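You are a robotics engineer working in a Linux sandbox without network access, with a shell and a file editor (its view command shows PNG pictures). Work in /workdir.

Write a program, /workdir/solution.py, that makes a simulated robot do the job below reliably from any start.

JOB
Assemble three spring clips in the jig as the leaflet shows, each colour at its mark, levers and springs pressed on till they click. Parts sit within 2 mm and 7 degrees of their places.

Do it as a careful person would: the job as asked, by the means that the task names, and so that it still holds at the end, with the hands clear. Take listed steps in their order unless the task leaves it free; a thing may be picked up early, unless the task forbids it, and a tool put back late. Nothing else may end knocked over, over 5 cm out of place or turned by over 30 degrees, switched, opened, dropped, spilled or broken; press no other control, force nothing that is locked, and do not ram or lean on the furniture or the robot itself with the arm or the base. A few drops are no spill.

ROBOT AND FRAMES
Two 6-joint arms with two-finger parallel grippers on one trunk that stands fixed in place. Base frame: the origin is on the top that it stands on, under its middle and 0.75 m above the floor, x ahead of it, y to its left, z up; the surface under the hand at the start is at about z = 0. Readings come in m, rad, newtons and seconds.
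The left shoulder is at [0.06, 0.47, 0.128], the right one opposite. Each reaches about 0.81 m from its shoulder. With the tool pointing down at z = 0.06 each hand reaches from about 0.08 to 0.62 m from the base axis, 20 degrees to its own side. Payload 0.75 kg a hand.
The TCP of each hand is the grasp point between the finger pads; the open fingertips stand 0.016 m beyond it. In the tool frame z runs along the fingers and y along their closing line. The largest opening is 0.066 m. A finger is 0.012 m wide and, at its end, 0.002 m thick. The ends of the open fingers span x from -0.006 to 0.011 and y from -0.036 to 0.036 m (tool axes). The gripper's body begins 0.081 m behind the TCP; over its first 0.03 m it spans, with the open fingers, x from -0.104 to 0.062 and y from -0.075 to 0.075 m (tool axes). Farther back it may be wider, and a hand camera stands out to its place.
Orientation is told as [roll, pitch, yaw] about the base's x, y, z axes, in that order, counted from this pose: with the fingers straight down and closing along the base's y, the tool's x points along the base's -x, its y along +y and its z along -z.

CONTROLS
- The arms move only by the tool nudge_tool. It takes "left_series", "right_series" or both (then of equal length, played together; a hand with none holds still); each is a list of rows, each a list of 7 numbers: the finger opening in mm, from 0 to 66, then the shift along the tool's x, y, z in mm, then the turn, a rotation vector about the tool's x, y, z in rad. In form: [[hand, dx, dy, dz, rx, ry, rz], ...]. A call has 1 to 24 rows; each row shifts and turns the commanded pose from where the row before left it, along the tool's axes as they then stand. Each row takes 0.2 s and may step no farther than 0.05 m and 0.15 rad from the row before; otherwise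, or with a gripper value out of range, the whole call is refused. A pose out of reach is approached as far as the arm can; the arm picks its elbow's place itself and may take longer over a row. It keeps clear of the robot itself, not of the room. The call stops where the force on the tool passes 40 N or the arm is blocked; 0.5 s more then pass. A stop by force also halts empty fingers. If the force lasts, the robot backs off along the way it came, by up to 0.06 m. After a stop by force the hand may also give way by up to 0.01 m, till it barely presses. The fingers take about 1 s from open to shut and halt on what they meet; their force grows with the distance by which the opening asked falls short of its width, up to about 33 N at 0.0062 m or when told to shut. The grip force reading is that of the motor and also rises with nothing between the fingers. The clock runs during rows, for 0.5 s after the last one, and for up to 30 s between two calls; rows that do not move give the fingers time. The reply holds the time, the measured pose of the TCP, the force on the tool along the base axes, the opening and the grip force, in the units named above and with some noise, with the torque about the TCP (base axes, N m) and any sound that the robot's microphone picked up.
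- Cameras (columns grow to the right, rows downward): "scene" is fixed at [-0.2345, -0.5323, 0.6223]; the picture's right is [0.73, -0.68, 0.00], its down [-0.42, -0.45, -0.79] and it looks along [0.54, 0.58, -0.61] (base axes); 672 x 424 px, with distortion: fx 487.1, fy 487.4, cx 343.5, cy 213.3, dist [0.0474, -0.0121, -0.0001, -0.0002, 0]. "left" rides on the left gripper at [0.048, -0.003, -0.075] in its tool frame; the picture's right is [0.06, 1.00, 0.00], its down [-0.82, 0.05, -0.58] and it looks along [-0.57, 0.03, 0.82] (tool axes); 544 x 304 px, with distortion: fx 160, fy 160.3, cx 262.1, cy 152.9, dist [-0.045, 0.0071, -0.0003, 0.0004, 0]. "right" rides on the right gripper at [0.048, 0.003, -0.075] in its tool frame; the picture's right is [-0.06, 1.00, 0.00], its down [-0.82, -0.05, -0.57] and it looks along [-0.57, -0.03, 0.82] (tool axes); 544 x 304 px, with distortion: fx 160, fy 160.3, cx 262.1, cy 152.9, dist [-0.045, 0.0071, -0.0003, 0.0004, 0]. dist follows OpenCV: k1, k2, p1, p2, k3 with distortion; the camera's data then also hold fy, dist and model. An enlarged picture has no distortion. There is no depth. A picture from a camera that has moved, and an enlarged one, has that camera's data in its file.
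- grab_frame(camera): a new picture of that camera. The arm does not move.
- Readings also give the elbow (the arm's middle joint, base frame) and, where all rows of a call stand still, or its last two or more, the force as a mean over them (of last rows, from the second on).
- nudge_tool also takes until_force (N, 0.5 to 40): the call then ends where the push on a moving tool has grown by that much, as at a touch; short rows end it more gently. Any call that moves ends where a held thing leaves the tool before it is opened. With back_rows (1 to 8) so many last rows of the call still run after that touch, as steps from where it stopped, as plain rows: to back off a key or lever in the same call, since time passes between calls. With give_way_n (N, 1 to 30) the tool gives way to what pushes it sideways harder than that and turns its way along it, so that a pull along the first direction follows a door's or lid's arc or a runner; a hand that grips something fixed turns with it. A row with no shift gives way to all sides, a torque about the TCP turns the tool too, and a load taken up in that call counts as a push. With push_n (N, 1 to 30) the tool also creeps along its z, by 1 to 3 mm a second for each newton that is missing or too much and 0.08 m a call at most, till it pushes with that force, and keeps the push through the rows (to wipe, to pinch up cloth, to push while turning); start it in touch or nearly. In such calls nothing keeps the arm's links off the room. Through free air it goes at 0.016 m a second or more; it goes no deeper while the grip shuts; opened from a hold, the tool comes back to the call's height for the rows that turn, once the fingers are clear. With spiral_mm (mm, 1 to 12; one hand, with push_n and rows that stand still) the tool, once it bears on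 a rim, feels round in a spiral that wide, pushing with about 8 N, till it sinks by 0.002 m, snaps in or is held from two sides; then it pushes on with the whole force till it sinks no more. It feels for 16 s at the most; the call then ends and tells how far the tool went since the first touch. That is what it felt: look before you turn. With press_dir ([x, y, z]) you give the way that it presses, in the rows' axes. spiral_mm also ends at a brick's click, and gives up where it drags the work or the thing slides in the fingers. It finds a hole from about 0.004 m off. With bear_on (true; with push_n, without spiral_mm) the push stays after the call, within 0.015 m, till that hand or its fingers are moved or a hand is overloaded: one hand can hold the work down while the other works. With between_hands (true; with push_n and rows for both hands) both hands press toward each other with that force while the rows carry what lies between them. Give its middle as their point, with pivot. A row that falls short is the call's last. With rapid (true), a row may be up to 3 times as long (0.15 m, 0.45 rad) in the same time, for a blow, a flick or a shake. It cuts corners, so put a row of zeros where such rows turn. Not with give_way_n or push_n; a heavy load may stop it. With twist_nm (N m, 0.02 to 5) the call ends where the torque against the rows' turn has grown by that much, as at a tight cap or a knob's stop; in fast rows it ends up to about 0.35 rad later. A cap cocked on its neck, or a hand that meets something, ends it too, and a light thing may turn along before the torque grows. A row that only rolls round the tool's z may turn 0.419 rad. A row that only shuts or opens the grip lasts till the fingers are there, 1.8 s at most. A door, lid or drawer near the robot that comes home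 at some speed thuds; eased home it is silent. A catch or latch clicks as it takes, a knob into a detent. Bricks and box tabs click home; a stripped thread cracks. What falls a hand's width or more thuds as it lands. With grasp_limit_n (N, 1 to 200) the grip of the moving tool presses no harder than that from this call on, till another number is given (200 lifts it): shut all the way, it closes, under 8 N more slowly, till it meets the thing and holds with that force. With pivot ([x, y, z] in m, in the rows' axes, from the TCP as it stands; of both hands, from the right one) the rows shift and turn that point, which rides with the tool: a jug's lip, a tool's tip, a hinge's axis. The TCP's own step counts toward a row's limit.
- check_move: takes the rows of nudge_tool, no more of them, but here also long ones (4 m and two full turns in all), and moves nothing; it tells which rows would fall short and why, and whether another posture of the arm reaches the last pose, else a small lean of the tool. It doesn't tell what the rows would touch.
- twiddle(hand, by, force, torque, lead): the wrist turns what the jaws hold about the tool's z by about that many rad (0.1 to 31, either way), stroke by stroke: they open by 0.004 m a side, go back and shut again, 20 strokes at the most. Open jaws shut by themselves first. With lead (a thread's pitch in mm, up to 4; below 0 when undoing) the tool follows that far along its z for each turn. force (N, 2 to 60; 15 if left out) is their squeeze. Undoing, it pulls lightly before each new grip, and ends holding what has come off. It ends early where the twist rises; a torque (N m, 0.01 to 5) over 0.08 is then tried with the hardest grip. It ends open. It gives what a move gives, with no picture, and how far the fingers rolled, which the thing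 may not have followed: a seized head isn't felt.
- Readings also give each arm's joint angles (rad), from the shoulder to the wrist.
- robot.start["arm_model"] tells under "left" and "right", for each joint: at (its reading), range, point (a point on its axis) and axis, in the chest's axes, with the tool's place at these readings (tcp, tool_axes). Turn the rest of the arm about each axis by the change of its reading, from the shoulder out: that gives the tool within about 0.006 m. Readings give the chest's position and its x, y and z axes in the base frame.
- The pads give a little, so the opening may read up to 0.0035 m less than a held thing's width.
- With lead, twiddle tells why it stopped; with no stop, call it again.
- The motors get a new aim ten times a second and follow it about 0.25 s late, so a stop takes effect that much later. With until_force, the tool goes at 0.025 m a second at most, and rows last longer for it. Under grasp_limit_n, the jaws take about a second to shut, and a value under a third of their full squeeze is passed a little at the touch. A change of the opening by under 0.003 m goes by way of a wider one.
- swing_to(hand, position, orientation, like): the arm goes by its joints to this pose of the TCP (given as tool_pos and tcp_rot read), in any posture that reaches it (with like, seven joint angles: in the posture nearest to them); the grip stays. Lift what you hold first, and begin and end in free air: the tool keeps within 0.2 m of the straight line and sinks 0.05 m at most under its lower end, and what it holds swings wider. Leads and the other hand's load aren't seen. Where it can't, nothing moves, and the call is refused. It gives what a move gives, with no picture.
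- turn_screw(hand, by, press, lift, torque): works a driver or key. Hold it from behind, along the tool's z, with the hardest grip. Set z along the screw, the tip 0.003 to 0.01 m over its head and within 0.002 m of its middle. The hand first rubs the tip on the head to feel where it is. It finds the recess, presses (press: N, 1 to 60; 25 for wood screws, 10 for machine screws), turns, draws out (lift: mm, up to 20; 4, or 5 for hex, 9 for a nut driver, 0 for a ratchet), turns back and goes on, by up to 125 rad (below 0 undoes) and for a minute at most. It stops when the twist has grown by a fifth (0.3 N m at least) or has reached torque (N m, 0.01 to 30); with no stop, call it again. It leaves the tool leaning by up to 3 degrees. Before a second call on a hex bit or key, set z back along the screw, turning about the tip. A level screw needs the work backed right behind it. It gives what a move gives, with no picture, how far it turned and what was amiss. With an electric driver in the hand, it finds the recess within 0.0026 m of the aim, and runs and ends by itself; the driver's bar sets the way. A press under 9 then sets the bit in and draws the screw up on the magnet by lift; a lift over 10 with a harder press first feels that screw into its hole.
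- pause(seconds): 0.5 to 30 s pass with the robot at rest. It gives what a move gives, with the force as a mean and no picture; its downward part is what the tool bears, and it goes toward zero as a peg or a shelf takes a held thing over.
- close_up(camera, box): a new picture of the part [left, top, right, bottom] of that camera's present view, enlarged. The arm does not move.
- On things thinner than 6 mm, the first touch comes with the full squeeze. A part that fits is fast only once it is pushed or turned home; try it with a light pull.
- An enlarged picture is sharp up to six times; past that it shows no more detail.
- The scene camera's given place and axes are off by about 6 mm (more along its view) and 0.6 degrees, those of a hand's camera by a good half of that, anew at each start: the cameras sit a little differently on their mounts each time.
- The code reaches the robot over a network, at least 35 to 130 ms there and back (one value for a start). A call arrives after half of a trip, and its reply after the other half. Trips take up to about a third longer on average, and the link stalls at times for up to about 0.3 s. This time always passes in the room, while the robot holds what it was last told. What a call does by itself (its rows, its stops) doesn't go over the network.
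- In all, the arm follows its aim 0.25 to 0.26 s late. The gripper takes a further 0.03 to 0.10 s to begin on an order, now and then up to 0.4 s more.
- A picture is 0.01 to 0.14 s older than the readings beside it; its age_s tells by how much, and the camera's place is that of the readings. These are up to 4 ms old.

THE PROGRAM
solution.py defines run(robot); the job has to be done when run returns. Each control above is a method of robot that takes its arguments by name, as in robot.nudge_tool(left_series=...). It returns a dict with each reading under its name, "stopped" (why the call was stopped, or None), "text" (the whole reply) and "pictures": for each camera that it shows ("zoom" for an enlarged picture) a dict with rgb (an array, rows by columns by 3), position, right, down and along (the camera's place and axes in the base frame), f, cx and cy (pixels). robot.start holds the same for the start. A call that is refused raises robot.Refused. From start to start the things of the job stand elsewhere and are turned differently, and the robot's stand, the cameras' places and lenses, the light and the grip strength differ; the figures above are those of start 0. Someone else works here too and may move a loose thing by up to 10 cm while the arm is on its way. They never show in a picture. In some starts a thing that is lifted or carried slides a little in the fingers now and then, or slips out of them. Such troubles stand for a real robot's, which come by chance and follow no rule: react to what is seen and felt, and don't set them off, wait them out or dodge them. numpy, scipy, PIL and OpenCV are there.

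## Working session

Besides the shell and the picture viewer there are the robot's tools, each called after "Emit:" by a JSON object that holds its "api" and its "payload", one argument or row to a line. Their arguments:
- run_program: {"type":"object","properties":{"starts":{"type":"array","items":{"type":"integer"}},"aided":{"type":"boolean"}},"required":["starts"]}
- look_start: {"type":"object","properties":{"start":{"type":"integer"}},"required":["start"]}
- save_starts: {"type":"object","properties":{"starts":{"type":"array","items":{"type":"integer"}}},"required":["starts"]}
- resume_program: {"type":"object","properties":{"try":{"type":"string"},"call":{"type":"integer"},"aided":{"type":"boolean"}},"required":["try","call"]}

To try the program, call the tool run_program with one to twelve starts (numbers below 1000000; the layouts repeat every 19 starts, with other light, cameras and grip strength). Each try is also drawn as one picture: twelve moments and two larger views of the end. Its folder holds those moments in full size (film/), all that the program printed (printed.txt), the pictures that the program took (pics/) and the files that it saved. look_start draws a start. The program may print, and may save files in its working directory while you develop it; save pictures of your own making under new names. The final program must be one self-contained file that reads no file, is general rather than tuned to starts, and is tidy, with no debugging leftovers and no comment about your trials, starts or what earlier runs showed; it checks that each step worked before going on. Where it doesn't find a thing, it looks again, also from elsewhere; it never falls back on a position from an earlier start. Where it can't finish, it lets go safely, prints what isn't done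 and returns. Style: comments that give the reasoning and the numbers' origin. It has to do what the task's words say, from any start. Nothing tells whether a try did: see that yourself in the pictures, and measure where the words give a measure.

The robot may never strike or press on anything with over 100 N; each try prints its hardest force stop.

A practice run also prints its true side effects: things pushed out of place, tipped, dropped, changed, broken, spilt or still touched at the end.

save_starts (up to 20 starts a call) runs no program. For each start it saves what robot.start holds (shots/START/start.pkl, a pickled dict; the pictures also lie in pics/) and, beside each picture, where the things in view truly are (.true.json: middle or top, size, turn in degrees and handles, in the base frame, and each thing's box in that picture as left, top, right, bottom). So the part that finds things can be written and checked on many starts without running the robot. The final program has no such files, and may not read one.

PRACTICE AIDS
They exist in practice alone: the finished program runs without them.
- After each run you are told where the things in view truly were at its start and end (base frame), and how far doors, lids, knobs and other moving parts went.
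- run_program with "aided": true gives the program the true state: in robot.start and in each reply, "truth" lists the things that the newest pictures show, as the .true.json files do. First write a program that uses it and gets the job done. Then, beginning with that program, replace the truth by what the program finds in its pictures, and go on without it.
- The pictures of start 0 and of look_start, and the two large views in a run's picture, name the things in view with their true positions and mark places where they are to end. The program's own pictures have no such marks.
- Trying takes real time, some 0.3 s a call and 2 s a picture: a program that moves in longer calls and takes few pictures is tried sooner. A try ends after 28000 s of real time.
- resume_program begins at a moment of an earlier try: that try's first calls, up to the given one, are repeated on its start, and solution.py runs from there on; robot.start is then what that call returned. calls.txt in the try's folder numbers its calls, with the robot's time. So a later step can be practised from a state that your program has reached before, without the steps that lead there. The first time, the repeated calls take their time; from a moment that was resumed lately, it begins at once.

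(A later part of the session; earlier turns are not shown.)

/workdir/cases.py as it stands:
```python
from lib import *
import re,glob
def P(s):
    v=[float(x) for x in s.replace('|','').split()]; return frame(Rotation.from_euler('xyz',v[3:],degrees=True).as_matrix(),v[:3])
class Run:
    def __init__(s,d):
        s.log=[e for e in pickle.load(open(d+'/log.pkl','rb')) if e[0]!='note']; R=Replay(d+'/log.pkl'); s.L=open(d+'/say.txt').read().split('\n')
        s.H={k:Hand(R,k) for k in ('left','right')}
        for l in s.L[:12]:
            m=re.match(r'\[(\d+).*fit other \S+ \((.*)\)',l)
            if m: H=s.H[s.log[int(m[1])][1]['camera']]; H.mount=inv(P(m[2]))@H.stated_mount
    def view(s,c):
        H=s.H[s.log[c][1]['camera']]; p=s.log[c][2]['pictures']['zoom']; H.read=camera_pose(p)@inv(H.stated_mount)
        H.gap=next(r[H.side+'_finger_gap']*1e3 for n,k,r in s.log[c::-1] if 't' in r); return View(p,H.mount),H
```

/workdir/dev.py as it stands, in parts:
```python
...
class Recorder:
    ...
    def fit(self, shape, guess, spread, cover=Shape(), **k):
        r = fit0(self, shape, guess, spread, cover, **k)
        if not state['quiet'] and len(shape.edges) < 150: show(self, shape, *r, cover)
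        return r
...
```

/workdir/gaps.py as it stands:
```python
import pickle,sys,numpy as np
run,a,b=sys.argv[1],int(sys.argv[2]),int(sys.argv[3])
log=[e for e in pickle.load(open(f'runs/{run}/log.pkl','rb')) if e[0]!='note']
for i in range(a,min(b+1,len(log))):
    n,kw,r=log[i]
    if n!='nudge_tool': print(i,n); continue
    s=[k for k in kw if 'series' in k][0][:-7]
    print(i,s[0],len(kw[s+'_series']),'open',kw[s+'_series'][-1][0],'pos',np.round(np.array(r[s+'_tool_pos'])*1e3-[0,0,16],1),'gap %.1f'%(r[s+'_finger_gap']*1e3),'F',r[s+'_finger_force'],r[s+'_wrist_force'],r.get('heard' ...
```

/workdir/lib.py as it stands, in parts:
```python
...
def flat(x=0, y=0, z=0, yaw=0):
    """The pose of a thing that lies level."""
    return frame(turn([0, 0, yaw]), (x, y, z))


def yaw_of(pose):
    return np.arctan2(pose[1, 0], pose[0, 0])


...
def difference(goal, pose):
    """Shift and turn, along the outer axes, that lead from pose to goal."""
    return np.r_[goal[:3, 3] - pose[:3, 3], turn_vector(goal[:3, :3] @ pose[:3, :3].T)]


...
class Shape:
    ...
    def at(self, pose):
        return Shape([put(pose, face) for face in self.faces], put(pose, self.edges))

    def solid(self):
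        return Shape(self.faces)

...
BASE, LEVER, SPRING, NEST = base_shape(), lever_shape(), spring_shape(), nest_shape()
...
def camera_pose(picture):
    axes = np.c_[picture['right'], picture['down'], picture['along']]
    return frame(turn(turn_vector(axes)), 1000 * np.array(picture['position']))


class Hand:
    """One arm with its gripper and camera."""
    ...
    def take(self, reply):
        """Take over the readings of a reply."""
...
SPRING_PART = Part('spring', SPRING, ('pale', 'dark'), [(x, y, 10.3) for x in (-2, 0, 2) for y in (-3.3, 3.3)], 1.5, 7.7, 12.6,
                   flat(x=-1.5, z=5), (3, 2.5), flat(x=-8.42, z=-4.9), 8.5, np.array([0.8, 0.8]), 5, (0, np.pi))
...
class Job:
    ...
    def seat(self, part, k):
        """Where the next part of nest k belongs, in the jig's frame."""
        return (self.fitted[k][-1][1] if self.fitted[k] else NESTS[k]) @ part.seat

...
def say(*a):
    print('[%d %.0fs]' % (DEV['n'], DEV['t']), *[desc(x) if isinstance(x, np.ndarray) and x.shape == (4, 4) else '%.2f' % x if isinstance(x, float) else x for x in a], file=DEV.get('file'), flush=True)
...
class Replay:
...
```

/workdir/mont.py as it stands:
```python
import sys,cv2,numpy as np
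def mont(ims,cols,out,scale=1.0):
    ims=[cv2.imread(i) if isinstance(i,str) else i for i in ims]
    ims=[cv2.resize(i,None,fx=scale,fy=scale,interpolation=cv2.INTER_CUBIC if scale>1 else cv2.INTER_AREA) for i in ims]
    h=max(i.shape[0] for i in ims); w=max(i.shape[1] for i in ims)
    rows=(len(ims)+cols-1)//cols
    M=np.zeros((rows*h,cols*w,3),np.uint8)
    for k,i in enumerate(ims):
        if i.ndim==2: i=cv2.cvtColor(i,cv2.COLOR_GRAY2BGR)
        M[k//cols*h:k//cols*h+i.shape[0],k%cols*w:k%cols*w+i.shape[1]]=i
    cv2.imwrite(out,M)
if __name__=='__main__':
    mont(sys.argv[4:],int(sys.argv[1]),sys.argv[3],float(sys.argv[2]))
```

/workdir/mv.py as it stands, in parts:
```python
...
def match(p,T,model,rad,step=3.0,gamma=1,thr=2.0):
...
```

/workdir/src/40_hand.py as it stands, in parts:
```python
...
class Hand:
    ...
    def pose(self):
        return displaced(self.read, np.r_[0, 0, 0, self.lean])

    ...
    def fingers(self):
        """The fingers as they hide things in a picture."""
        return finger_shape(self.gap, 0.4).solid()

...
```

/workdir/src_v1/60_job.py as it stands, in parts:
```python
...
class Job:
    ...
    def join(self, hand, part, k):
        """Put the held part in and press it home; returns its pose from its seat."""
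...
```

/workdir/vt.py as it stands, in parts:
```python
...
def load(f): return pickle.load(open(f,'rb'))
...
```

View /workdir/v/a.png

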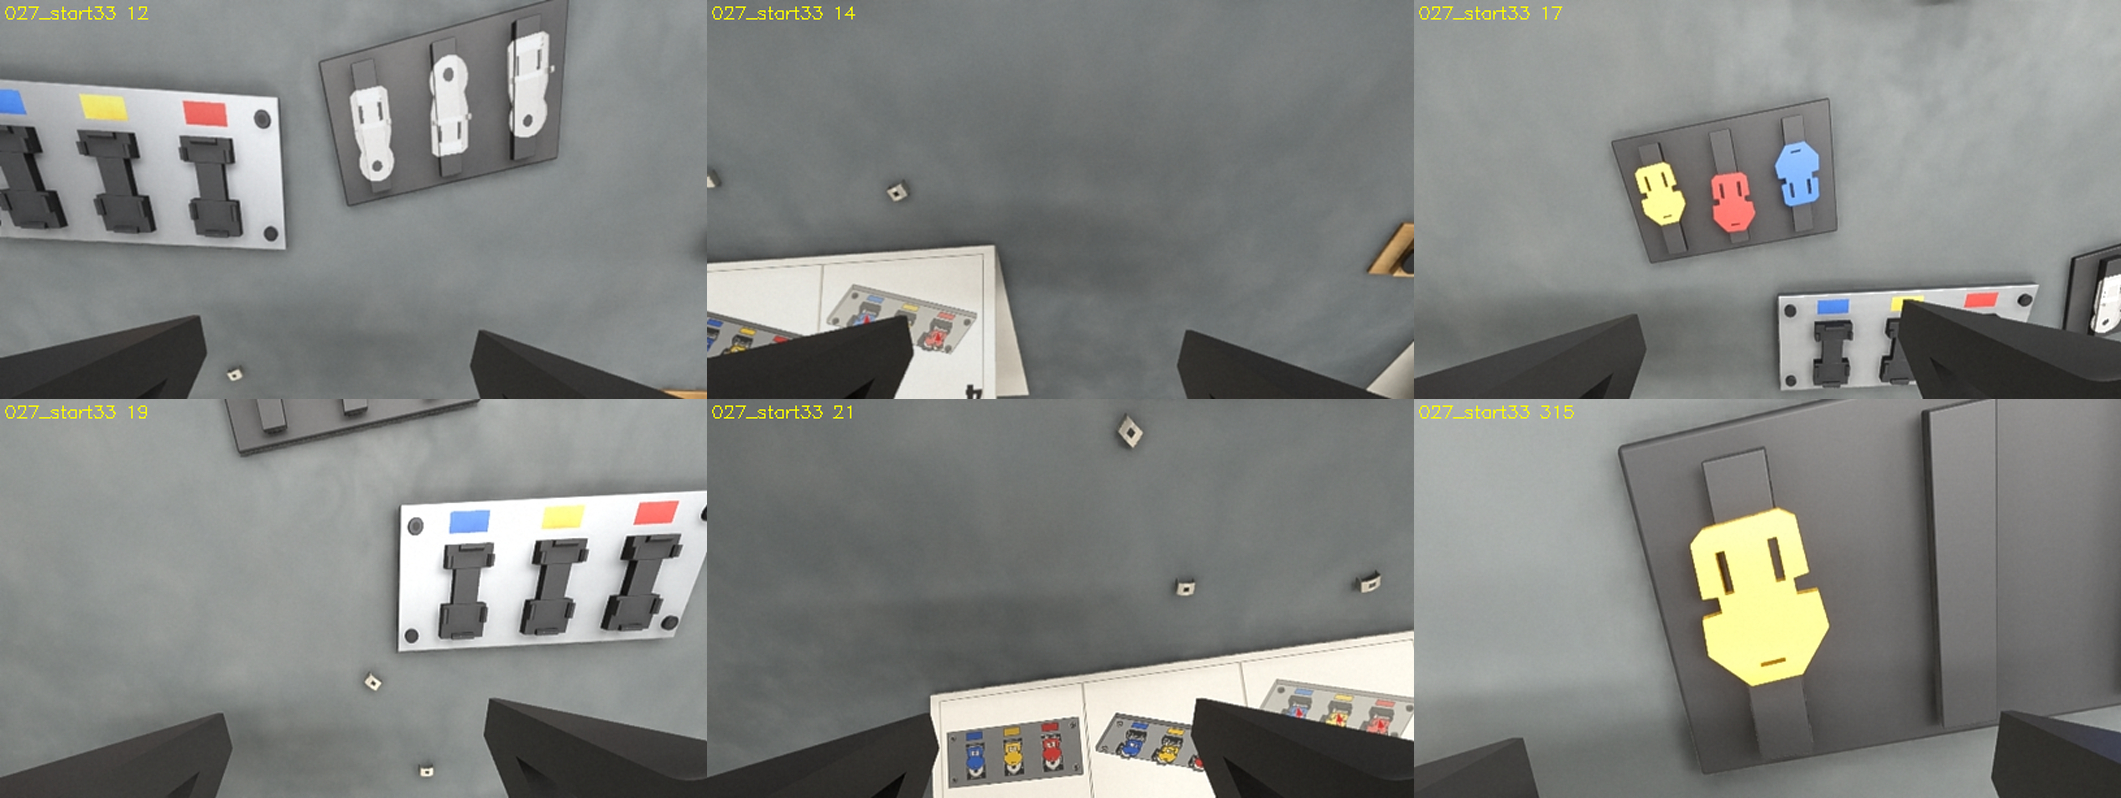

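```bash
cd /workdir && awk -F'[][ ]' '$2>=337 && $2<=440' runs/027_start32/say.txt | grep -v "stops so far" | cut -c1-170 | head -60; python3 gaps.py 027_start32 340 352
```

```text
[337 491s]   jig 0.42 (282.76 50.59 17.59 | 0.7 -1.3 -1.2)
[337 491s]   fit spring 1.00 (-2.55 0.69 -32.87 | -0.3 -0.5 0.1)
[337 491s] spring in seat (-0.10 -0.25 0.33 | -0.7 0.1 5.0) [1.628 1.527 1.397]
[337 491s] RESULT spring 0 True (-0.10 -0.25 0.33 | -0.7 0.1 5.0)
[339 495s]   fit spring 0.78 (72.48 -0.23 -95.20 | 0.9 -0.1 31.3)
[339 495s]   identify 0.78 0.48 [1.558 1.438 1.316]
[339 495s] located spring left (434.97 1.81 0.36 | 0.0 0.0 31.4)
[340 495s] TEXT ['every row is in reach']
[340 495s] grasp 0 0
[343 503s]   fit spring 0.94 (3.27 -0.39 -31.87 | -2.7 -0.4 0.3)
[345 504s]   fit spring 0.87 (3.68 0.04 -12.91 | -2.2 -0.3 0.2)
[351 515s]   settle True 6 calls 11s [-1.5 -1.5 -7.9] -> [ 0.15 -0.48  0.37 -2.17 -3.75 -5.45] habit [-2.  0.]
[352 515s]   fit spring 0.86 (2.97 -0.67 -4.77 | -2.1 -0.3 -0.3)
[353 516s]   settle True 1 calls 1s [-1.5 -0.4  0.2] -> [-0.11  0.34 -0.47  1.14  0.86 -4.67] habit [-1.  0.]
[354 516s]   fit spring 0.88 (2.86 -1.90 -5.28 | -2.5 -0.4 -0.2)
[357 523s]   settle True 3 calls 6s [-2.   0.7 -0.4] -> [-0.27  0.25 -0.26  1.07  1.01 -3.42] habit [-2.  1.]
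[358 523s]   fit spring 0.86 (2.99 -1.81 -5.09 | -2.4 -0.5 -0.1)
[359 524s]   settle True 1 calls 1s [-2.1  0.6 -0.2] -> [-0.24 -0.6   0.19 -0.98 -0.87 -3.8 ] habit [-2.  1.]
[360 524s]   fit spring 0.89 (3.71 -1.00 -4.58 | -2.3 -0.4 -0.3)
[385 553s]   settle False 25 calls 29s [-2.3 -0.5  0.4] -> [-0.55 -0.97 -2.48 -2.15 -1.8  -6.25] habit [-2.  3.]
[385 553s] TROUBLE the hand does not get to the spring
[390 564s]   jig 0.83 (285.16 49.11 18.90 | 1.4 0.7 -1.2)
[390 564s]   fit spring 0.20 (4.51 -4.63 -22.31 | 6.3 0.5 -0.8)
[390 564s] spring in seat (-0.80 -0.99 7.06 | 5.3 -0.8 -0.9) [0.431 0.726 1.329]
[397 577s]   fit spring 0.92 (55.17 -3.55 -92.36 | 0.2 -0.4 -0.9)
[397 577s]   identify 0.92 0.53 [1.58  1.477 1.343]
[397 577s] located spring right (395.71 -246.37 1.64 | 0.0 0.0 -1.1)
[398 577s] TEXT ['every row is in reach']
[398 577s] grasp 0 0
[401 585s]   fit spring 1.00 (5.96 2.12 -34.22 | 0.0 0.1 0.4)
[403 587s]   fit spring 0.91 (0.55 0.38 -13.94 | 0.1 0.1 0.1)
[405 591s]   settle True 2 calls 4s [ 0.9 -0.4 -8.9] -> [-0.47 -0.32 -0.3   0.26 -1.66 -0.2 ] habit [ 0. -2.]
[406 591s]   fit spring 0.84 (0.75 0.57 -5.67 | 0.1 0.0 -0.0)
[407 592s] held (1.90 0.00 -5.46 | 0.0 0.1 0.0) 11.90
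[411 603s]   fit spring 0.93 (0.79 -0.07 -5.46 | -0.1 0.1 -0.1)
[411 603s]   jig 0.83 (284.33 47.18 20.11 | -0.2 -0.1 1.0)
[411 603s]   fit lever 0.95 (8.90 -0.14 -26.89 | -0.3 0.1 -0.4)
[411 603s] part in seat (0.25 -0.11 26.31 | 0.2 -0.1 0.3)
[412 606s]   settle True 1 calls 3s [ -0.1   0.3 -14. ] -> [-0.5  -0.38  0.   -2.81  0.2   2.77] habit [ 0. -2.]
[413 606s]   fit spring 0.95 (0.86 -0.07 -5.46 | -0.5 0.1 -0.2)
[413 606s]   jig 0.70 (285.41 47.02 19.87 | -0.4 -0.3 0.2)
[413 606s]   fit lever 0.99 (8.90 -0.82 -12.43 | -0.5 -0.1 -0.1)
[413 606s] part in seat (0.40 0.68 11.90 | 0.0 0.2 -0.1)
[414 609s]   settle True 1 calls 3s [-0.3 -0.4 -1.6] -> [ 0.02  0.05 -0.33  1.26 -5.17 -1.69] habit [ 0. -2.]
[416 610s]   fit spring 0.93 (0.86 -0.07 -5.46 | -0.5 0.1 -0.2)
[416 610s]   jig 0.65 (285.41 47.11 20.59 | 0.3 -0.1 0.3)
[416 610s]   fit lever 0.99 (10.18 0.11 -5.33 | 0.6 -0.5 -0.2)
[416 610s] part in seat (-0.90 -0.23 4.85 | -1.1 0.5 -0.0)
[420 614s]   jig 0.74 (285.11 47.23 20.11 | -0.2 0.0 0.3)
[420 614s]   fit spring 1.00 (1.92 -1.24 -33.51 | 0.3 -0.2 -0.1)
[420 614s] spring in seat (0.13 -0.04 1.27 | 0.2 0.2 0.1) [1.498 1.415 1.299]
[426 624s]   settle True 4 calls 6s [ 1.7 -0.7 -4.1] -> [ 1.03 -0.25  0.65 -0.5  -1.71 -2.33] habit [-0. -1.]
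[431 629s] TEXT ['heard: snap']
[435 633s]   jig 0.76 (285.45 47.06 20.28 | -0.1 1.0 0.4)
[435 633s]   fit spring 1.00 (0.32 -3.23 -32.95 | -0.3 0.6 -0.1)
[435 633s] spring in seat (0.02 0.00 0.09 | 0.5 -0.6 0.1) [1.48  1.396 1.286]
[435 633s] RESULT spring 2 True (0.02 0.00 0.09 | 0.5 -0.6 0.1)
[435 633s] FAILED Can't pickle <class '<run_path>.Trouble'>: import of module '<run_path>' failed
340 check_move
341 l 24 open 24.6 pos [426.9   4.7  61. ] gap 24.5 F 0.1 [-7.6, 9.9, -0.7]  
342 l 5 open 24.6 pos [433.4   4.   31.8] gap 24.5 F 0.0 [-5.1, 5.8, 1.2]  
343 close_up
344 l 3 open 24.6 pos [434.3   3.5  11.9] gap 24.5 F 0.0 [-9.6, 12.2, -0.5]  
345 close_up
346 l 2 open 24.6 pos [435.4   2.2   8.2] gap 24.5 F 0.1 [5.6, -6.6, 3.2]  
347 l 2 open 24.6 pos [435.2   1.3   1.5] gap 24.5 F 0.1 [-10.6, 13.2, -0.6]  
348 l 2 open 24.6 pos [433.8   2.4   1.5] gap 24.5 F 0.1 [3.3, -2.6, -3.6]  
349 l 9 open 24.6 pos [434.4   1.4   5.2] gap 24.5 F 0.0 [5.2, -6.3, -1.6]  
350 l 9 open 24.6 pos [434.1   2.3   3.3] gap 24.5 F 0.0 [-9.8, 13.2, -0.6]  
351 l 9 open 24.6 pos [434.3   2.    3.7] gap 24.5 F 0.1 [-3.5, 4.8, -0.5]  
352 close_up
```

```bash
cd /workdir && python3 gaps.py 027_start32 351 366; python3 t_set.py 027_start32 left 346 372; python3 mont.py 2 0.6 v/a.png runs/027_start32/o352.jpg runs/027_start32/o354.jpg runs/027_start32/o358.jpg runs/027_start32/o360.jpg
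```

```text
351 l 9 open 24.6 pos [434.3   2.    3.7] gap 24.5 F 0.1 [-3.5, 4.8, -0.5]  
352 close_up
353 l 2 open 24.6 pos [434.9   1.    4.5] gap 24.5 F 0.1 [12.1, -14.1, 0.0]  
354 close_up
355 l 2 open 24.6 pos [434.9   0.9   4.8] gap 24.5 F 0.0 [5.0, -6.5, -1.2]  
356 l 9 open 24.6 pos [434.7   1.5   5. ] gap 24.5 F 0.1 [2.3, -4.9, 0.2]  
357 l 9 open 24.6 pos [435.    1.2   4.4] gap 24.5 F 0.0 [0.1, -0.8, 2.2]  
358 close_up
359 l 2 open 24.6 pos [435.1   2.1   3.7] gap 24.5 F 0.0 [6.1, -8.0, -2.6]  
360 close_up
361 l 2 open 24.6 pos [435.2   2.3   4.3] gap 24.5 F 0.1 [4.2, -6.7, -2.8]  
362 l 9 open 24.6 pos [435.5   2.    4.5] gap 24.5 F 0.1 [-4.7, 5.7, 0.2]  
363 l 9 open 24.6 pos [435.3   1.9   7.4] gap 24.5 F 0.1 [-7.7, 8.4, -1.6]  
364 l 2 open 24.6 pos [435.4   1.9   9.7] gap 24.5 F 0.0 [-9.2, 11.0, -1.2]  
365 l 2 open 24.6 pos [435.    1.9   8.1] gap 24.5 F 0.2 [5.5, -8.6, 1.2]  
366 l 2 open 24.6 pos [435.   2.   8.] gap 24.5 F 0.1 [-1.9, 1.8, 0.3]  
346 2 lead-sag [   3.9   12.3    9.9   -2.3  -20.5    7.3] moved [  -0.2    1.1   10.5    0.2  -20.4    7.9]
347 2 lead-sag [   4.0   35.8  -12.5    0.0    0.2   -0.0] moved [   0.6   17.3  -11.8    1.9    0.9    0.3]
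348 2 lead-sag [   3.4  -34.8   11.8    0.0    0.3   -0.0] moved [   0.9   -3.1    5.7   -0.7    4.1    1.3]
349 9 lead-sag [   1.4  -24.7   -4.5   -1.8   -1.5   -2.2] moved [   0.2   -1.9   -8.4    0.3    4.6   -0.4]
350 9 lead-sag [   0.6   21.3    1.6   -1.8   -1.9   -2.3] moved [  -0.1    0.6    5.0   -1.3   -1.3    0.5]
351 9 lead-sag [   1.4    2.6   -4.5   -1.9   -2.0   -2.2] moved [   0.3   -0.1   -1.0   -0.7   -0.6   -0.3]
353 2 lead-sag [   1.9  -26.8    3.8   -1.6   -4.7   -1.6] moved [   0.7    0.1   -2.6   -1.3   -3.1    0.8]
355 2 lead-sag [  -1.8  -27.7    8.1   -1.2   -2.3   -1.3] moved [   0.1    0.2   -1.4    0.0    1.0    0.0]
356 9 lead-sag [  -0.4   -2.8    5.8   -1.9    0.1   -2.1] moved [  -0.3   -1.5    2.1   -0.2    1.5   -0.1]
357 9 lead-sag [   0.6   21.2   -1.5   -1.1   -1.6   -2.3] moved [  -0.1    0.5    1.1    0.1   -3.6   -0.1]
359 2 lead-sag [  -1.6  -27.2    7.7   -1.9   -2.1   -1.1] moved [  -1.1   -0.4    2.9    0.1    0.2    0.3]
361 2 lead-sag [   2.9  -26.9    4.2   -2.2   -1.7   -1.8] moved [  -0.3    0.2   -2.4   -0.1    3.0   -0.2]
362 9 lead-sag [   1.3   15.6   -3.8    1.8   -1.6   -2.3] moved [  -0.1    0.5   -1.5    0.0   -0.8   -0.1]
363 9 lead-sag [   1.3    5.9    0.3    1.8   -0.5   -2.3] moved [   0.3   -1.9   -6.0    0.1    7.8    0.2]
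364 2 lead-sag [  -0.0   -1.7   16.4    0.0  -12.5   -0.0] moved [  -0.1    0.4   -8.5   -0.0    8.6   -0.1]
365 2 lead-sag [  -0.0   -1.6   26.2    0.0  -21.4   -0.0] moved [   0.5    1.0    3.2   -0.0   -2.7    0.3]
366 2 lead-sag [  -0.1   -1.2   21.7    0.0  -17.9   -0.0] moved [  -0.1   -0.3    0.8   -0.0   -0.4   -0.0]
367 2 lead-sag [   0.1   -1.6   21.7   -0.0  -17.9    0.0] moved [  -0.1   -0.7    1.3   -0.0   -1.4   -0.1]
368 2 lead-sag [   0.1   -1.7   20.4   -0.0  -16.6    0.1] moved [  -0.3    0.1    4.3   -0.1   -1.7   -0.1]
369 2 lead-sag [   0.0   -1.2   16.2    0.0  -14.5   -0.0] moved [  -0.1    0.2   -0.7   -0.0    0.3   -0.1]
370 2 lead-sag [  -0.0   -1.6   17.6    0.1  -15.2   -0.0] moved [   0.1    0.3   -0.8    0.0    0.4    0.0]
371 2 lead-sag [   0.0   -1.4   17.8   -0.0  -15.2    0.0] moved [  -0.1    0.1   -0.1   -0.0   -0.2   -0.1]
372 2 lead-sag [  -0.0   -2.0   19.1    0.0  -15.5   -0.0] moved [   0.0   -0.2   -0.0   -0.0    0.1   -0.0]
sag [   0.0  -30.0   -5.4    0.0    0.0    0.0] drag [   1.5   25.5    5.5    2.0    2.0    2.5] q [   0.9    1.0    0.6   -0.0    1.4   -1.7]
```

View /workdir/v/a.png

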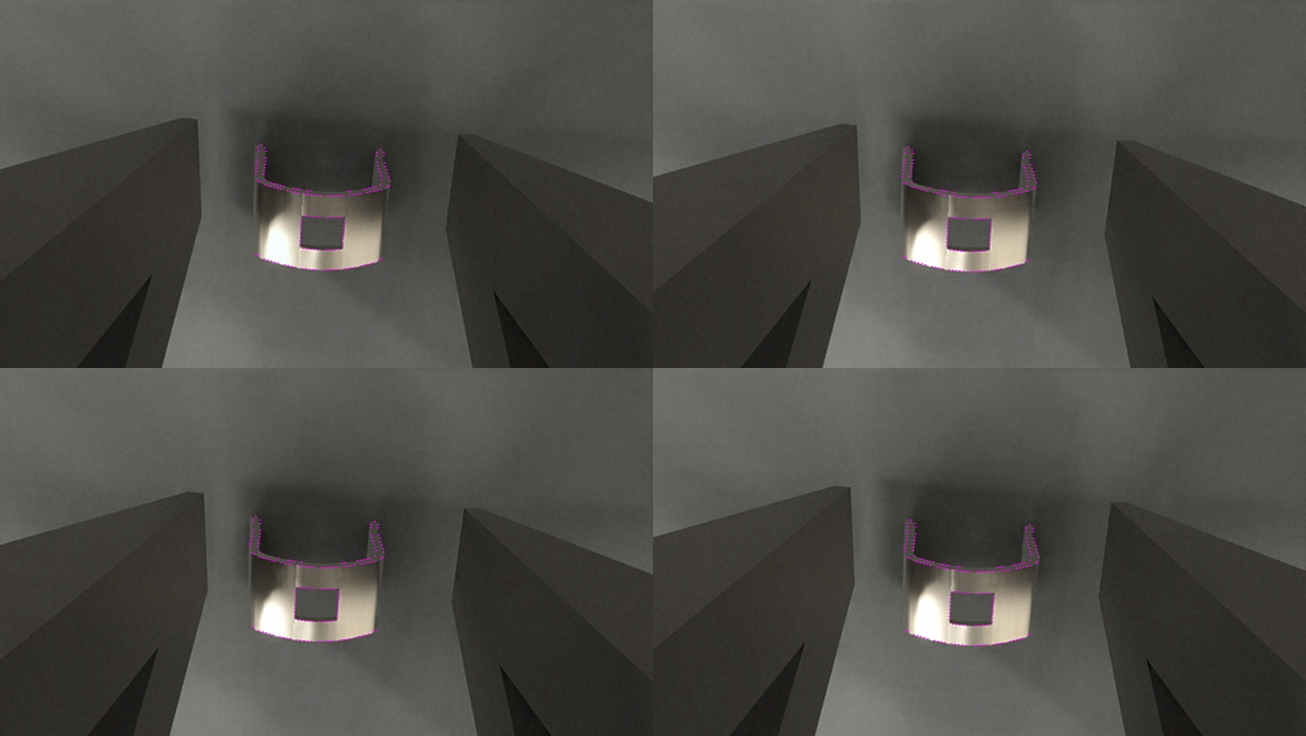

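```bash
cd /workdir && cat > t_cam.py <<'E'
from lib import *
for run in sys.argv[1:]:
    log=pickle.load(open(f'runs/{run}/log.pkl','rb')); R=Replay(f'runs/{run}/log.pkl'); HS={s:Hand(R,s) for s in ('left','right')}
    last={}
    for i,(n,kw,r) in enumerate(log):
        if n=='close_up' and log[i-1][0]=='nudge_tool':
            H=HS[kw['camera']]; H.take(log[i-1][2]); c=camera_pose(r['pictures']['zoom'])@inv(H.stated_mount)
            d=difference(c,H.read); y=np.degrees(yaw_of(c))
            if abs(y-last.get(H.side,999))>25 or norm(d[:3])>1: print(run,i,H.side,'yaw %4.0f'%y,c[:3,3].round(0),'world',d[:3].round(2),'hand',(c[:3,:3].T@d[:3]).round(2),(d[3:]*1e3).round(1))
            last[H.side]=y
E
python3 t_cam.py 027_start32 027_start22
```

```text
027_start32 4 left yaw    0 [221. 280. 226.] world [ 0.43 -0.15  0.24] hand [ 0.42 -0.15  0.24] [ 0.1 -0.4 -0.1]
027_start32 8 right yaw    0 [ 221. -282.  225.] world [-0.03  0.15 -0.36] hand [-0.03  0.15 -0.36] [-0.7  0.2 -0.2]
027_start32 32 left yaw  157 [363. 243.  46.] world [ 1.41 -0.9  -0.04] hand [-1.65  0.27 -0.05] [ 2.7 -1.3  0.7]
027_start32 34 left yaw  156 [358. 247.  40.] world [ 1.51 -0.95  0.04] hand [-1.77  0.27  0.03] [ 1.2 -1.6  0.3]
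027_start32 36 left yaw  156 [359. 247.  23.] world [ 1.66 -1.14 -0.01] hand [-1.98  0.38 -0.04] [ 2.2 -1.6  0. ]
027_start32 38 left yaw  156 [358. 247.  14.] world [ 1.54 -0.8  -0.2 ] hand [-1.73  0.12 -0.22] [ 2.8 -1.2 -0. ]
027_start32 40 left yaw  156 [358. 247.  14.] world [ 1.54 -0.9  -0.09] hand [-1.77  0.21 -0.11] [ 2.1 -1.8 -0.5]
027_start32 42 left yaw  156 [358. 247.  14.] world [ 1.55 -0.85  0.06] hand [-1.76  0.15  0.03] [ 2.  -1.6  0.2]
027_start32 44 left yaw  156 [359. 247.  15.] world [ 1.43 -1.07  0.25] hand [-1.75  0.41  0.22] [ 2.4 -2.  -0.2]
027_start32 52 left yaw   -5 [279. 111.  42.] world [ 0.23 -0.17 -0.16] hand [ 0.24 -0.15 -0.16] [ 0.2  0.2 -1.1]
027_start32 122 right yaw   30 [ 311. -199.   44.] world [-0.12  0.56 -0.03] hand [ 0.18  0.55 -0.03] [ 0.1 -1.2  0.2]
027_start32 192 right yaw    4 [ 250. -157.   95.] world [ 0.19  0.23 -0.06] hand [ 0.21  0.22 -0.05] [ 0.5 -0.6 -0.2]
027_start32 196 right yaw -146 [ 282. -162.   44.] world [-1.07 -0.03 -0.67] hand [ 0.89 -0.58 -0.67] [ 2.2  0.3 -0.6]
027_start32 198 right yaw -145 [ 274. -165.   41.] world [-1.35 -0.15 -0.07] hand [ 1.19 -0.65 -0.08] [ 3.3 -0.2  0. ]
027_start32 200 right yaw -145 [ 273. -165.   21.] world [-1.13 -0.14 -0.36] hand [ 1.01 -0.52 -0.37] [ 2.6 -0.6  0. ]
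027_start32 203 right yaw -145 [ 274. -165.   14.] world [-1.13 -0.14 -0.38] hand [ 1.01 -0.53 -0.39] [2.9 0.1 0.9]
027_start32 208 right yaw    7 [281. -16.  48.] world [ 0.17  0.19 -0.22] hand [ 0.2   0.17 -0.22] [-0.3 -0.1 -0. ]
027_start32 228 right yaw   36 [ 321. -246.   45.] world [-0.43  0.48 -0.07] hand [-0.07  0.64 -0.08] [-0.3 -1.3  0.6]
027_start32 239 right yaw    7 [276.  45.  48.] world [ 0.05  0.18 -0.09] hand [ 0.07  0.18 -0.09] [-0.3 -0.5  0.5]
027_start32 264 left yaw -102 [369.   6.  42.] world [ 1.26  0.43 -0.44] hand [-0.67  1.15 -0.44] [1.5 0.7 0. ]
027_start32 266 left yaw -103 [373.   4.  12.] world [ 1.29  0.39 -0.05] hand [-0.67  1.17 -0.06] [ 2.4  0.5 -0.6]
027_start32 269 left yaw -103 [374.   4.   4.] world [1.21 0.51 0.05] hand [-0.77  1.07  0.04] [ 2.2  1.  -0.6]
027_start32 273 left yaw   -5 [272. 111.  49.] world [-0.01  0.05 -0.19] hand [-0.01  0.05 -0.19] [ 0.5 -0.1 -0.8]
027_start32 343 left yaw -152 [436.   3.  32.] world [ 1.58 -0.19 -0.02] hand [-1.31  0.9  -0.12] [ 3.  -0.2 -0.5]
027_start32 345 left yaw -152 [437.   2.  12.] world [ 1.68 -0.42  0.09] hand [-1.28  1.16 -0.02] [ 2.8 -0.8 -0.3]
027_start32 352 left yaw -151 [437.   1.   4.] world [ 2.05 -0.36  0.14] hand [-1.63  1.3   0.02] [2.8 0.  0. ]
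027_start32 354 left yaw -151 [438.  -0.   5.] world [ 1.86 -0.26  0.  ] hand [-1.51  1.12 -0.11] [2.6 0.4 0.4]
027_start32 358 left yaw -151 [438.   0.   4.] world [ 1.92 -0.24 -0.33] hand [-1.57  1.1  -0.44] [ 2.9 -0.2  0.4]
027_start32 360 left yaw -151 [438.   1.   4.] world [ 1.82 -0.28  0.06] hand [-1.47  1.12 -0.05] [ 3.  -0.5 -0.7]
027_start32 390 left yaw   -5 [266.  -9.  47.] world [ 0.07  0.11 -0.1 ] hand [ 0.06  0.12 -0.1 ] [0.3 0.2 0.1]
027_start32 401 right yaw -175 [ 395. -245.   36.] world [-1.35  0.39 -0.32] hand [ 1.31 -0.49 -0.34] [ 3.  -0.9 -0.4]
027_start32 403 right yaw -175 [ 389. -247.   15.] world [-1.3   0.44 -0.06] hand [ 1.25 -0.55 -0.07] [ 2.9 -0.6 -0.9]
027_start32 406 right yaw -175 [ 389. -247.    6.] world [-1.15  0.05  0.21] hand [ 1.14 -0.15  0.2 ] [ 2.5 -1.   0.3]
027_start32 411 right yaw    7 [272. -15.  53.] world [-0.21  0.06 -0.29] hand [-0.2   0.08 -0.29] [-0.6 -0.5 -0.2]
027_start22 4 left yaw   -0 [219. 281. 226.] world [-0.33  0.34 -0.09] hand [-0.33  0.34 -0.08] [ 0.4  0.5 -0.6]
027_start22 8 right yaw   -0 [ 219. -280.  224.] world [ 0.21  0.03 -0.05] hand [ 0.21  0.03 -0.05] [ 0.  -0.1 -1. ]
027_start22 88 left yaw  168 [325. 276.  45.] world [ 0.59  2.57 -0.6 ] hand [-0.05 -2.62 -0.65] [-1.9 -4.2 -0.9]
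027_start22 90 left yaw  168 [320. 278.  40.] world [ 0.65  2.58 -0.34] hand [-0.09 -2.65 -0.39] [-2.1 -4.   0.3]
027_start22 92 left yaw  168 [320. 279.  22.] world [ 0.67  2.39 -0.29] hand [-0.15 -2.47 -0.32] [-2.1 -4.8 -1.3]
027_start22 94 left yaw  168 [320. 279.  14.] world [ 0.85  2.67 -0.18] hand [-0.26 -2.79 -0.21] [-1.9 -4.6 -0.5]
027_start22 97 left yaw  168 [319. 279.  14.] world [ 0.66  2.29 -0.11] hand [-0.15 -2.38 -0.15] [-2.1 -4.2 -0.3]
027_start22 99 left yaw  167 [320. 279.  14.] world [ 0.67  2.29 -0.39] hand [-0.16 -2.38 -0.43] [-1.7 -4.5 -0.9]
027_start22 101 left yaw  167 [319. 278.  14.] world [ 0.85  2.53 -0.09] hand [-0.27 -2.65 -0.12] [-2.3 -4.5 -0.6]
027_start22 107 left yaw   -1 [283.   6.  42.] world [-0.    0.01 -0.19] hand [-0.    0.01 -0.19] [-0.   0.1 -1.2]
027_start22 205 right yaw -163 [ 195. -184.   46.] world [ 1.37 -1.77 -0.17] hand [-0.79  2.1  -0.12] [-0.8 -4.  -0.8]
027_start22 207 right yaw -163 [ 190. -188.   40.] world [ 1.21 -1.61 -0.57] hand [-0.68  1.91 -0.53] [-0.2 -4.2 -1.7]
027_start22 209 right yaw -163 [ 189. -188.   23.] world [ 1.29 -1.43 -0.31] hand [-0.8   1.76 -0.26] [-1.  -4.8  0.6]
027_start22 211 right yaw -163 [ 189. -188.   15.] world [ 1.13 -1.55 -0.33] hand [-0.61  1.83 -0.28] [-1.5 -4.9 -0. ]
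027_start22 214 right yaw -162 [ 190. -188.   14.] world [ 1.37 -1.73 -0.63] hand [-0.78  2.08 -0.58] [-1.6 -4.6  0.1]
027_start22 217 right yaw -162 [ 190. -188.   14.] world [ 1.45 -1.43 -0.39] hand [-0.95  1.81 -0.35] [-0.6 -4.4 -0.1]
027_start22 219 right yaw -162 [ 190. -187.   14.] world [ 1.51 -1.47 -0.23] hand [-1.    1.86 -0.18] [-0.4 -4.3 -0.1]
027_start22 224 right yaw    2 [276. -59.  48.] world [-0.22 -0.08 -0.62] hand [-0.22 -0.1  -0.62] [-2.6  0.9  0.2]
027_start22 286 left yaw  118 [440. 253.  38.] world [ 1.19  1.92 -0.14] hand [ 1.14 -1.95 -0.18] [-3.2 -2.5 -0.9]
027_start22 288 left yaw  121 [438. 257.  30.] world [ 1.23  1.52 -0.28] hand [ 0.66 -1.84 -0.3 ] [-3.3 -2.6 -0.7]
027_start22 290 left yaw  121 [438. 257.  13.] world [ 1.38  1.54 -0.47] hand [ 0.59 -1.98 -0.49] [-3.5 -1.8 -0.6]
027_start22 293 left yaw  121 [437. 258.   3.] world [ 1.34  1.3  -0.58] hand [ 0.4  -1.82 -0.59] [-3.5 -2.2 -0.8]
027_start22 299 left yaw  121 [437. 258.   4.] world [ 1.5   1.7  -0.54] hand [ 0.67 -2.16 -0.56] [-3.7 -2.5 -0.9]
027_start22 301 left yaw  121 [438. 257.   4.] world [ 1.32  1.72 -0.37] hand [ 0.78 -2.01 -0.39] [-3.7 -2.9 -1.3]
027_start22 303 left yaw  121 [437. 258.   4.] world [ 1.34  1.9  -0.48] hand [ 0.92 -2.12 -0.51] [-4.  -2.1 -0.5]
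027_start22 308 left yaw   -1 [274.  67.  50.] world [-0.32  0.11 -0.31] hand [-0.32  0.1  -0.32] [ 0.5  0.4 -1.4]
027_start22 342 right yaw   98 [408. -93.  35.] world [-0.61 -1.45 -0.45] hand [-1.36  0.8  -0.41] [-2.9 -1.3 -0.8]
027_start22 344 right yaw  101 [409. -93.  13.] world [-0.25 -1.41 -0.56] hand [-1.35  0.52 -0.51] [-2.7 -2.1 -0.3]
027_start22 351 right yaw  101 [408. -91.   5.] world [-0.1  -1.36 -0.22] hand [-1.32  0.35 -0.17] [-2.8 -1.7 -1.4]
027_start22 370 right yaw  101 [408. -92.   6.] world [-0.19 -1.72 -0.42] hand [-1.66  0.53 -0.37] [-3.6 -2.2  0.4]
027_start22 375 right yaw    1 [272. -58.  52.] world [ 0.11  0.31 -0.15] hand [ 0.12  0.31 -0.16] [ 0.1 -0.  -1. ]
```

```bash
cd /workdir && cat > t_cam2.py <<'E'
from lib import *
import glob,re
D=[]
for d in sorted(glob.glob('runs/027*')):
    log=pickle.load(open(d+'/log.pkl','rb')); R=Replay(d+'/log.pkl'); HS={s:Hand(R,s) for s in ('left','right')}
    for l in open(d+'/say.txt'):
        m=re.match(r'\[(\d+).*part in seat \(\S+ \S+ (\S+)',l)
        if m and 7<float(m[2])<14:
            i=int(m[1]); n,kw,r=log[i]; H=HS[kw['camera']]; H.take(log[i-1][2]); c=camera_pose(r['pictures']['zoom'])@inv(H.stated_mount)
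            D.append(np.r_[difference(c,H.read)[:3],len(log[i-1][1][H.side+'_series']),r['pictures']['zoom'].get('age_s',0)])
    for s,H in HS.items():
        A=[];b=[]
        for i,(n,kw,r) in enumerate(log):
            if n=='close_up' and log[i-1][0]=='nudge_tool' and kw['camera']==s:
                H.take(log[i-1][2]); A.append(np.c_[H.read[:3,:3],np.eye(3)[:,:2]]); b.append(camera_pose(r['pictures']['zoom'])[:3,3]-H.read[:3,3])
        x=np.linalg.lstsq(np.vstack(A),np.hstack(b),rcond=None)[0]; print(d[5:],s,x.round(2),np.std(np.vstack(A)@x-np.hstack(b)).round(2))
D=np.array(D); print(len(D),D.mean(0),D.std(0))
E
python3 t_cam2.py
```

```text
027_start10 left [-48.01  -2.91  90.33   0.4   -0.72] 0.15
027_start10 right [-47.99   2.79  90.65  -0.42   0.35] 0.13
027_start12 left [-47.97  -2.84  90.13   1.14   0.53] 0.17
027_start12 right [-47.91   2.89  90.73  -0.57  -0.64] 0.15
027_start16 left [-47.94  -2.88  90.15  -0.94   0.57] 0.18
027_start16 right [-47.97   2.9   90.73   0.67  -0.16] 0.16
027_start20 left [-47.97  -2.88  90.28   0.74   0.38] 0.15
027_start20 right [-47.95   2.85  90.69  -0.3   -0.42] 0.15
027_start21 left [-47.9   -2.83  90.2    0.54  -0.93] 0.17
027_start21 right [-47.93   2.89  90.72  -0.58   0.36] 0.18
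027_start22 left [-48.    -2.9   90.1   -0.04   1.33] 0.17
027_start22 right [-47.97   2.87  90.74   0.39  -0.72] 0.15
027_start24 left [-47.99  -2.9   90.28   0.96   0.43] 0.16
027_start24 right [-47.95   2.84  90.69  -0.38  -0.42] 0.15
027_start25 left [-47.97  -2.88  90.16  -1.19  -0.16] 0.16
027_start25 right [-47.98   2.87  90.7    0.65   0.41] 0.15
027_start32 left [-47.94  -2.88  90.22   0.9   -0.49] 0.15
027_start32 right [-47.94   2.9   90.68  -0.7    0.06] 0.16
027_start33 left [-47.98  -2.9   90.3    0.26  -0.74] 0.17
027_start33 right [-47.98   2.9   90.67  -0.33   0.38] 0.16
027_start34 left [-48.01  -2.73  90.25  -0.23   0.85] 0.17
027_start34 right [-47.99   2.85  90.69   0.44  -0.47] 0.14
027_start36 left [-47.97  -2.83  90.21  -1.08  -0.07] 0.14
027_start36 right [-47.92   2.83  90.7    0.62   0.3 ] 0.16
138 [0.051 0.    0.019 4.08  0.045] [0.233 0.208 0.258 3.199 0.028]
```

```bash
cd /workdir && cat > t_ins.py <<'E'
from cases import *
out=[]
for d in sorted(glob.glob('runs/027*')):
    R=Run(d); jig=None
    for a,b in zip(R.L,R.L[1:]):
        m=re.match(r'\[(\d+).* fit spring (\S+) \((.*)\)',a); m2=re.search(r'spring in seat \((.*?)\)',b)
        if m and m2:
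            v,H=R.view(int(m[1])); pose=P(m[3]); seat=pose@inv(P(m2[1]))
            cover=H.fingers()+LEVER.at(seat@inv(SPRING_PART.seat)).solid()
            o=[]
            for z in (0,1.5,3):
                p,q=v.fit(SPRING,seat@flat(z=z),(0.2,1,2,0.1,0.1,0.05),cover); x=inv(seat)@p; o.append('%.2f x%5.2f z%5.2f'%(q,x[0,3],x[2,3]))
            print(d[-2:],m[1],m[2],P(m2[1])[:3,3].round(1),'|',' | '.join(o), 'C' if 'RESULT' in R.L[R.L.index(b)+1] else '')
E
python3 t_ins.py | grep C | head -40
```

```text
12 488 1.00 [-0.1 -0.1  0.3] | 1.00 x-0.00 z 0.12 | 1.00 x-0.03 z 0.23 | 1.00 x-0.05 z 0.33 C
12 541 0.98 [0.  0.  0.2] | 0.98 x 0.00 z 0.18 | 1.00 x-0.02 z 0.30 | 0.98 x-0.04 z 0.40 C
12 591 0.93 [-0.9  0.   0.7] | 0.92 x-0.03 z-0.59 | 0.51 x 0.02 z 1.92 | 0.37 x-0.00 z 2.33 C
20 305 1.00 [-0.  -0.4  0.1] | 1.00 x-0.00 z 0.10 | 1.00 x-0.02 z 0.19 | 1.00 x-0.04 z 0.28 C
20 350 1.00 [-0.3 -0.3  0.1] | 1.00 x-0.02 z-0.29 | 1.00 x-0.05 z-0.15 | 0.00 x 0.00 z 3.00 C
20 396 0.95 [-0.4 -0.2 -0. ] | 0.95 x-0.03 z-0.47 | 0.00 x 0.00 z 1.50 | 0.42 x 0.01 z 2.48 C
22 336 0.95 [-0.1  0.1  0.5] | 0.97 x-0.01 z 0.31 | 0.97 x-0.03 z 0.45 | 0.95 x-0.05 z 0.63 C
22 484 0.98 [-0.3  0.4  0.9] | 0.98 x 0.02 z 0.50 | 0.98 x-0.01 z 0.61 | 0.98 x-0.03 z 0.68 C
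24 293 1.00 [-0.  0.  0.] | 1.00 x-0.00 z-0.00 | 1.00 x-0.03 z 0.05 | 0.00 x 0.00 z 3.00 C
24 345 0.98 [-1.2 -0.   1.9] | 0.98 x-0.01 z-0.06 | 0.98 x-0.03 z 0.01 | 0.00 x 0.00 z 3.00 C
24 387 0.95 [-0.1 -0.1  0.6] | 0.98 x-0.00 z 0.38 | 0.97 x-0.03 z 0.53 | 0.96 x-0.05 z 0.70 C
32 337 1.00 [-0.1 -0.2  0.3] | 0.19 x 0.02 z 0.42 | 0.26 x-0.02 z 2.27 | 0.29 x 0.02 z 3.85 C
32 435 1.00 [0.  0.  0.1] | 1.00 x 0.00 z 0.08 | 1.00 x-0.02 z 0.14 | 1.00 x-0.04 z 0.25 C
34 306 1.00 [ 0.  -0.6  0.4] | 1.00 x 0.00 z 0.44 | 0.98 x-0.02 z 0.56 | 1.00 x-0.04 z 0.71 C
34 357 1.00 [-0.8  0.1  1.7] | 1.00 x 0.00 z 0.31 | 1.00 x-0.02 z 0.41 | 0.98 x-0.05 z 0.48 C
34 403 0.97 [-0.  -0.1  0.5] | 0.97 x 0.00 z 0.42 | 0.88 x-0.02 z 0.94 | 0.88 x-0.03 z 1.15 C
36 332 0.98 [ 0.1 -0.3  0.8] | 0.98 x 0.01 z 0.76 | 0.95 x-0.01 z 0.88 | 0.95 x-0.04 z 0.97 C
36 377 1.00 [-0.1  0.   0.1] | 1.00 x-0.01 z-0.12 | 1.00 x-0.03 z 0.00 | 1.00 x-0.06 z 0.09 C
36 446 0.91 [-0.  -0.1  0.5] | 0.91 x 0.00 z 0.31 | 0.91 x-0.02 z 0.55 | 0.89 x-0.05 z 0.67 C
```

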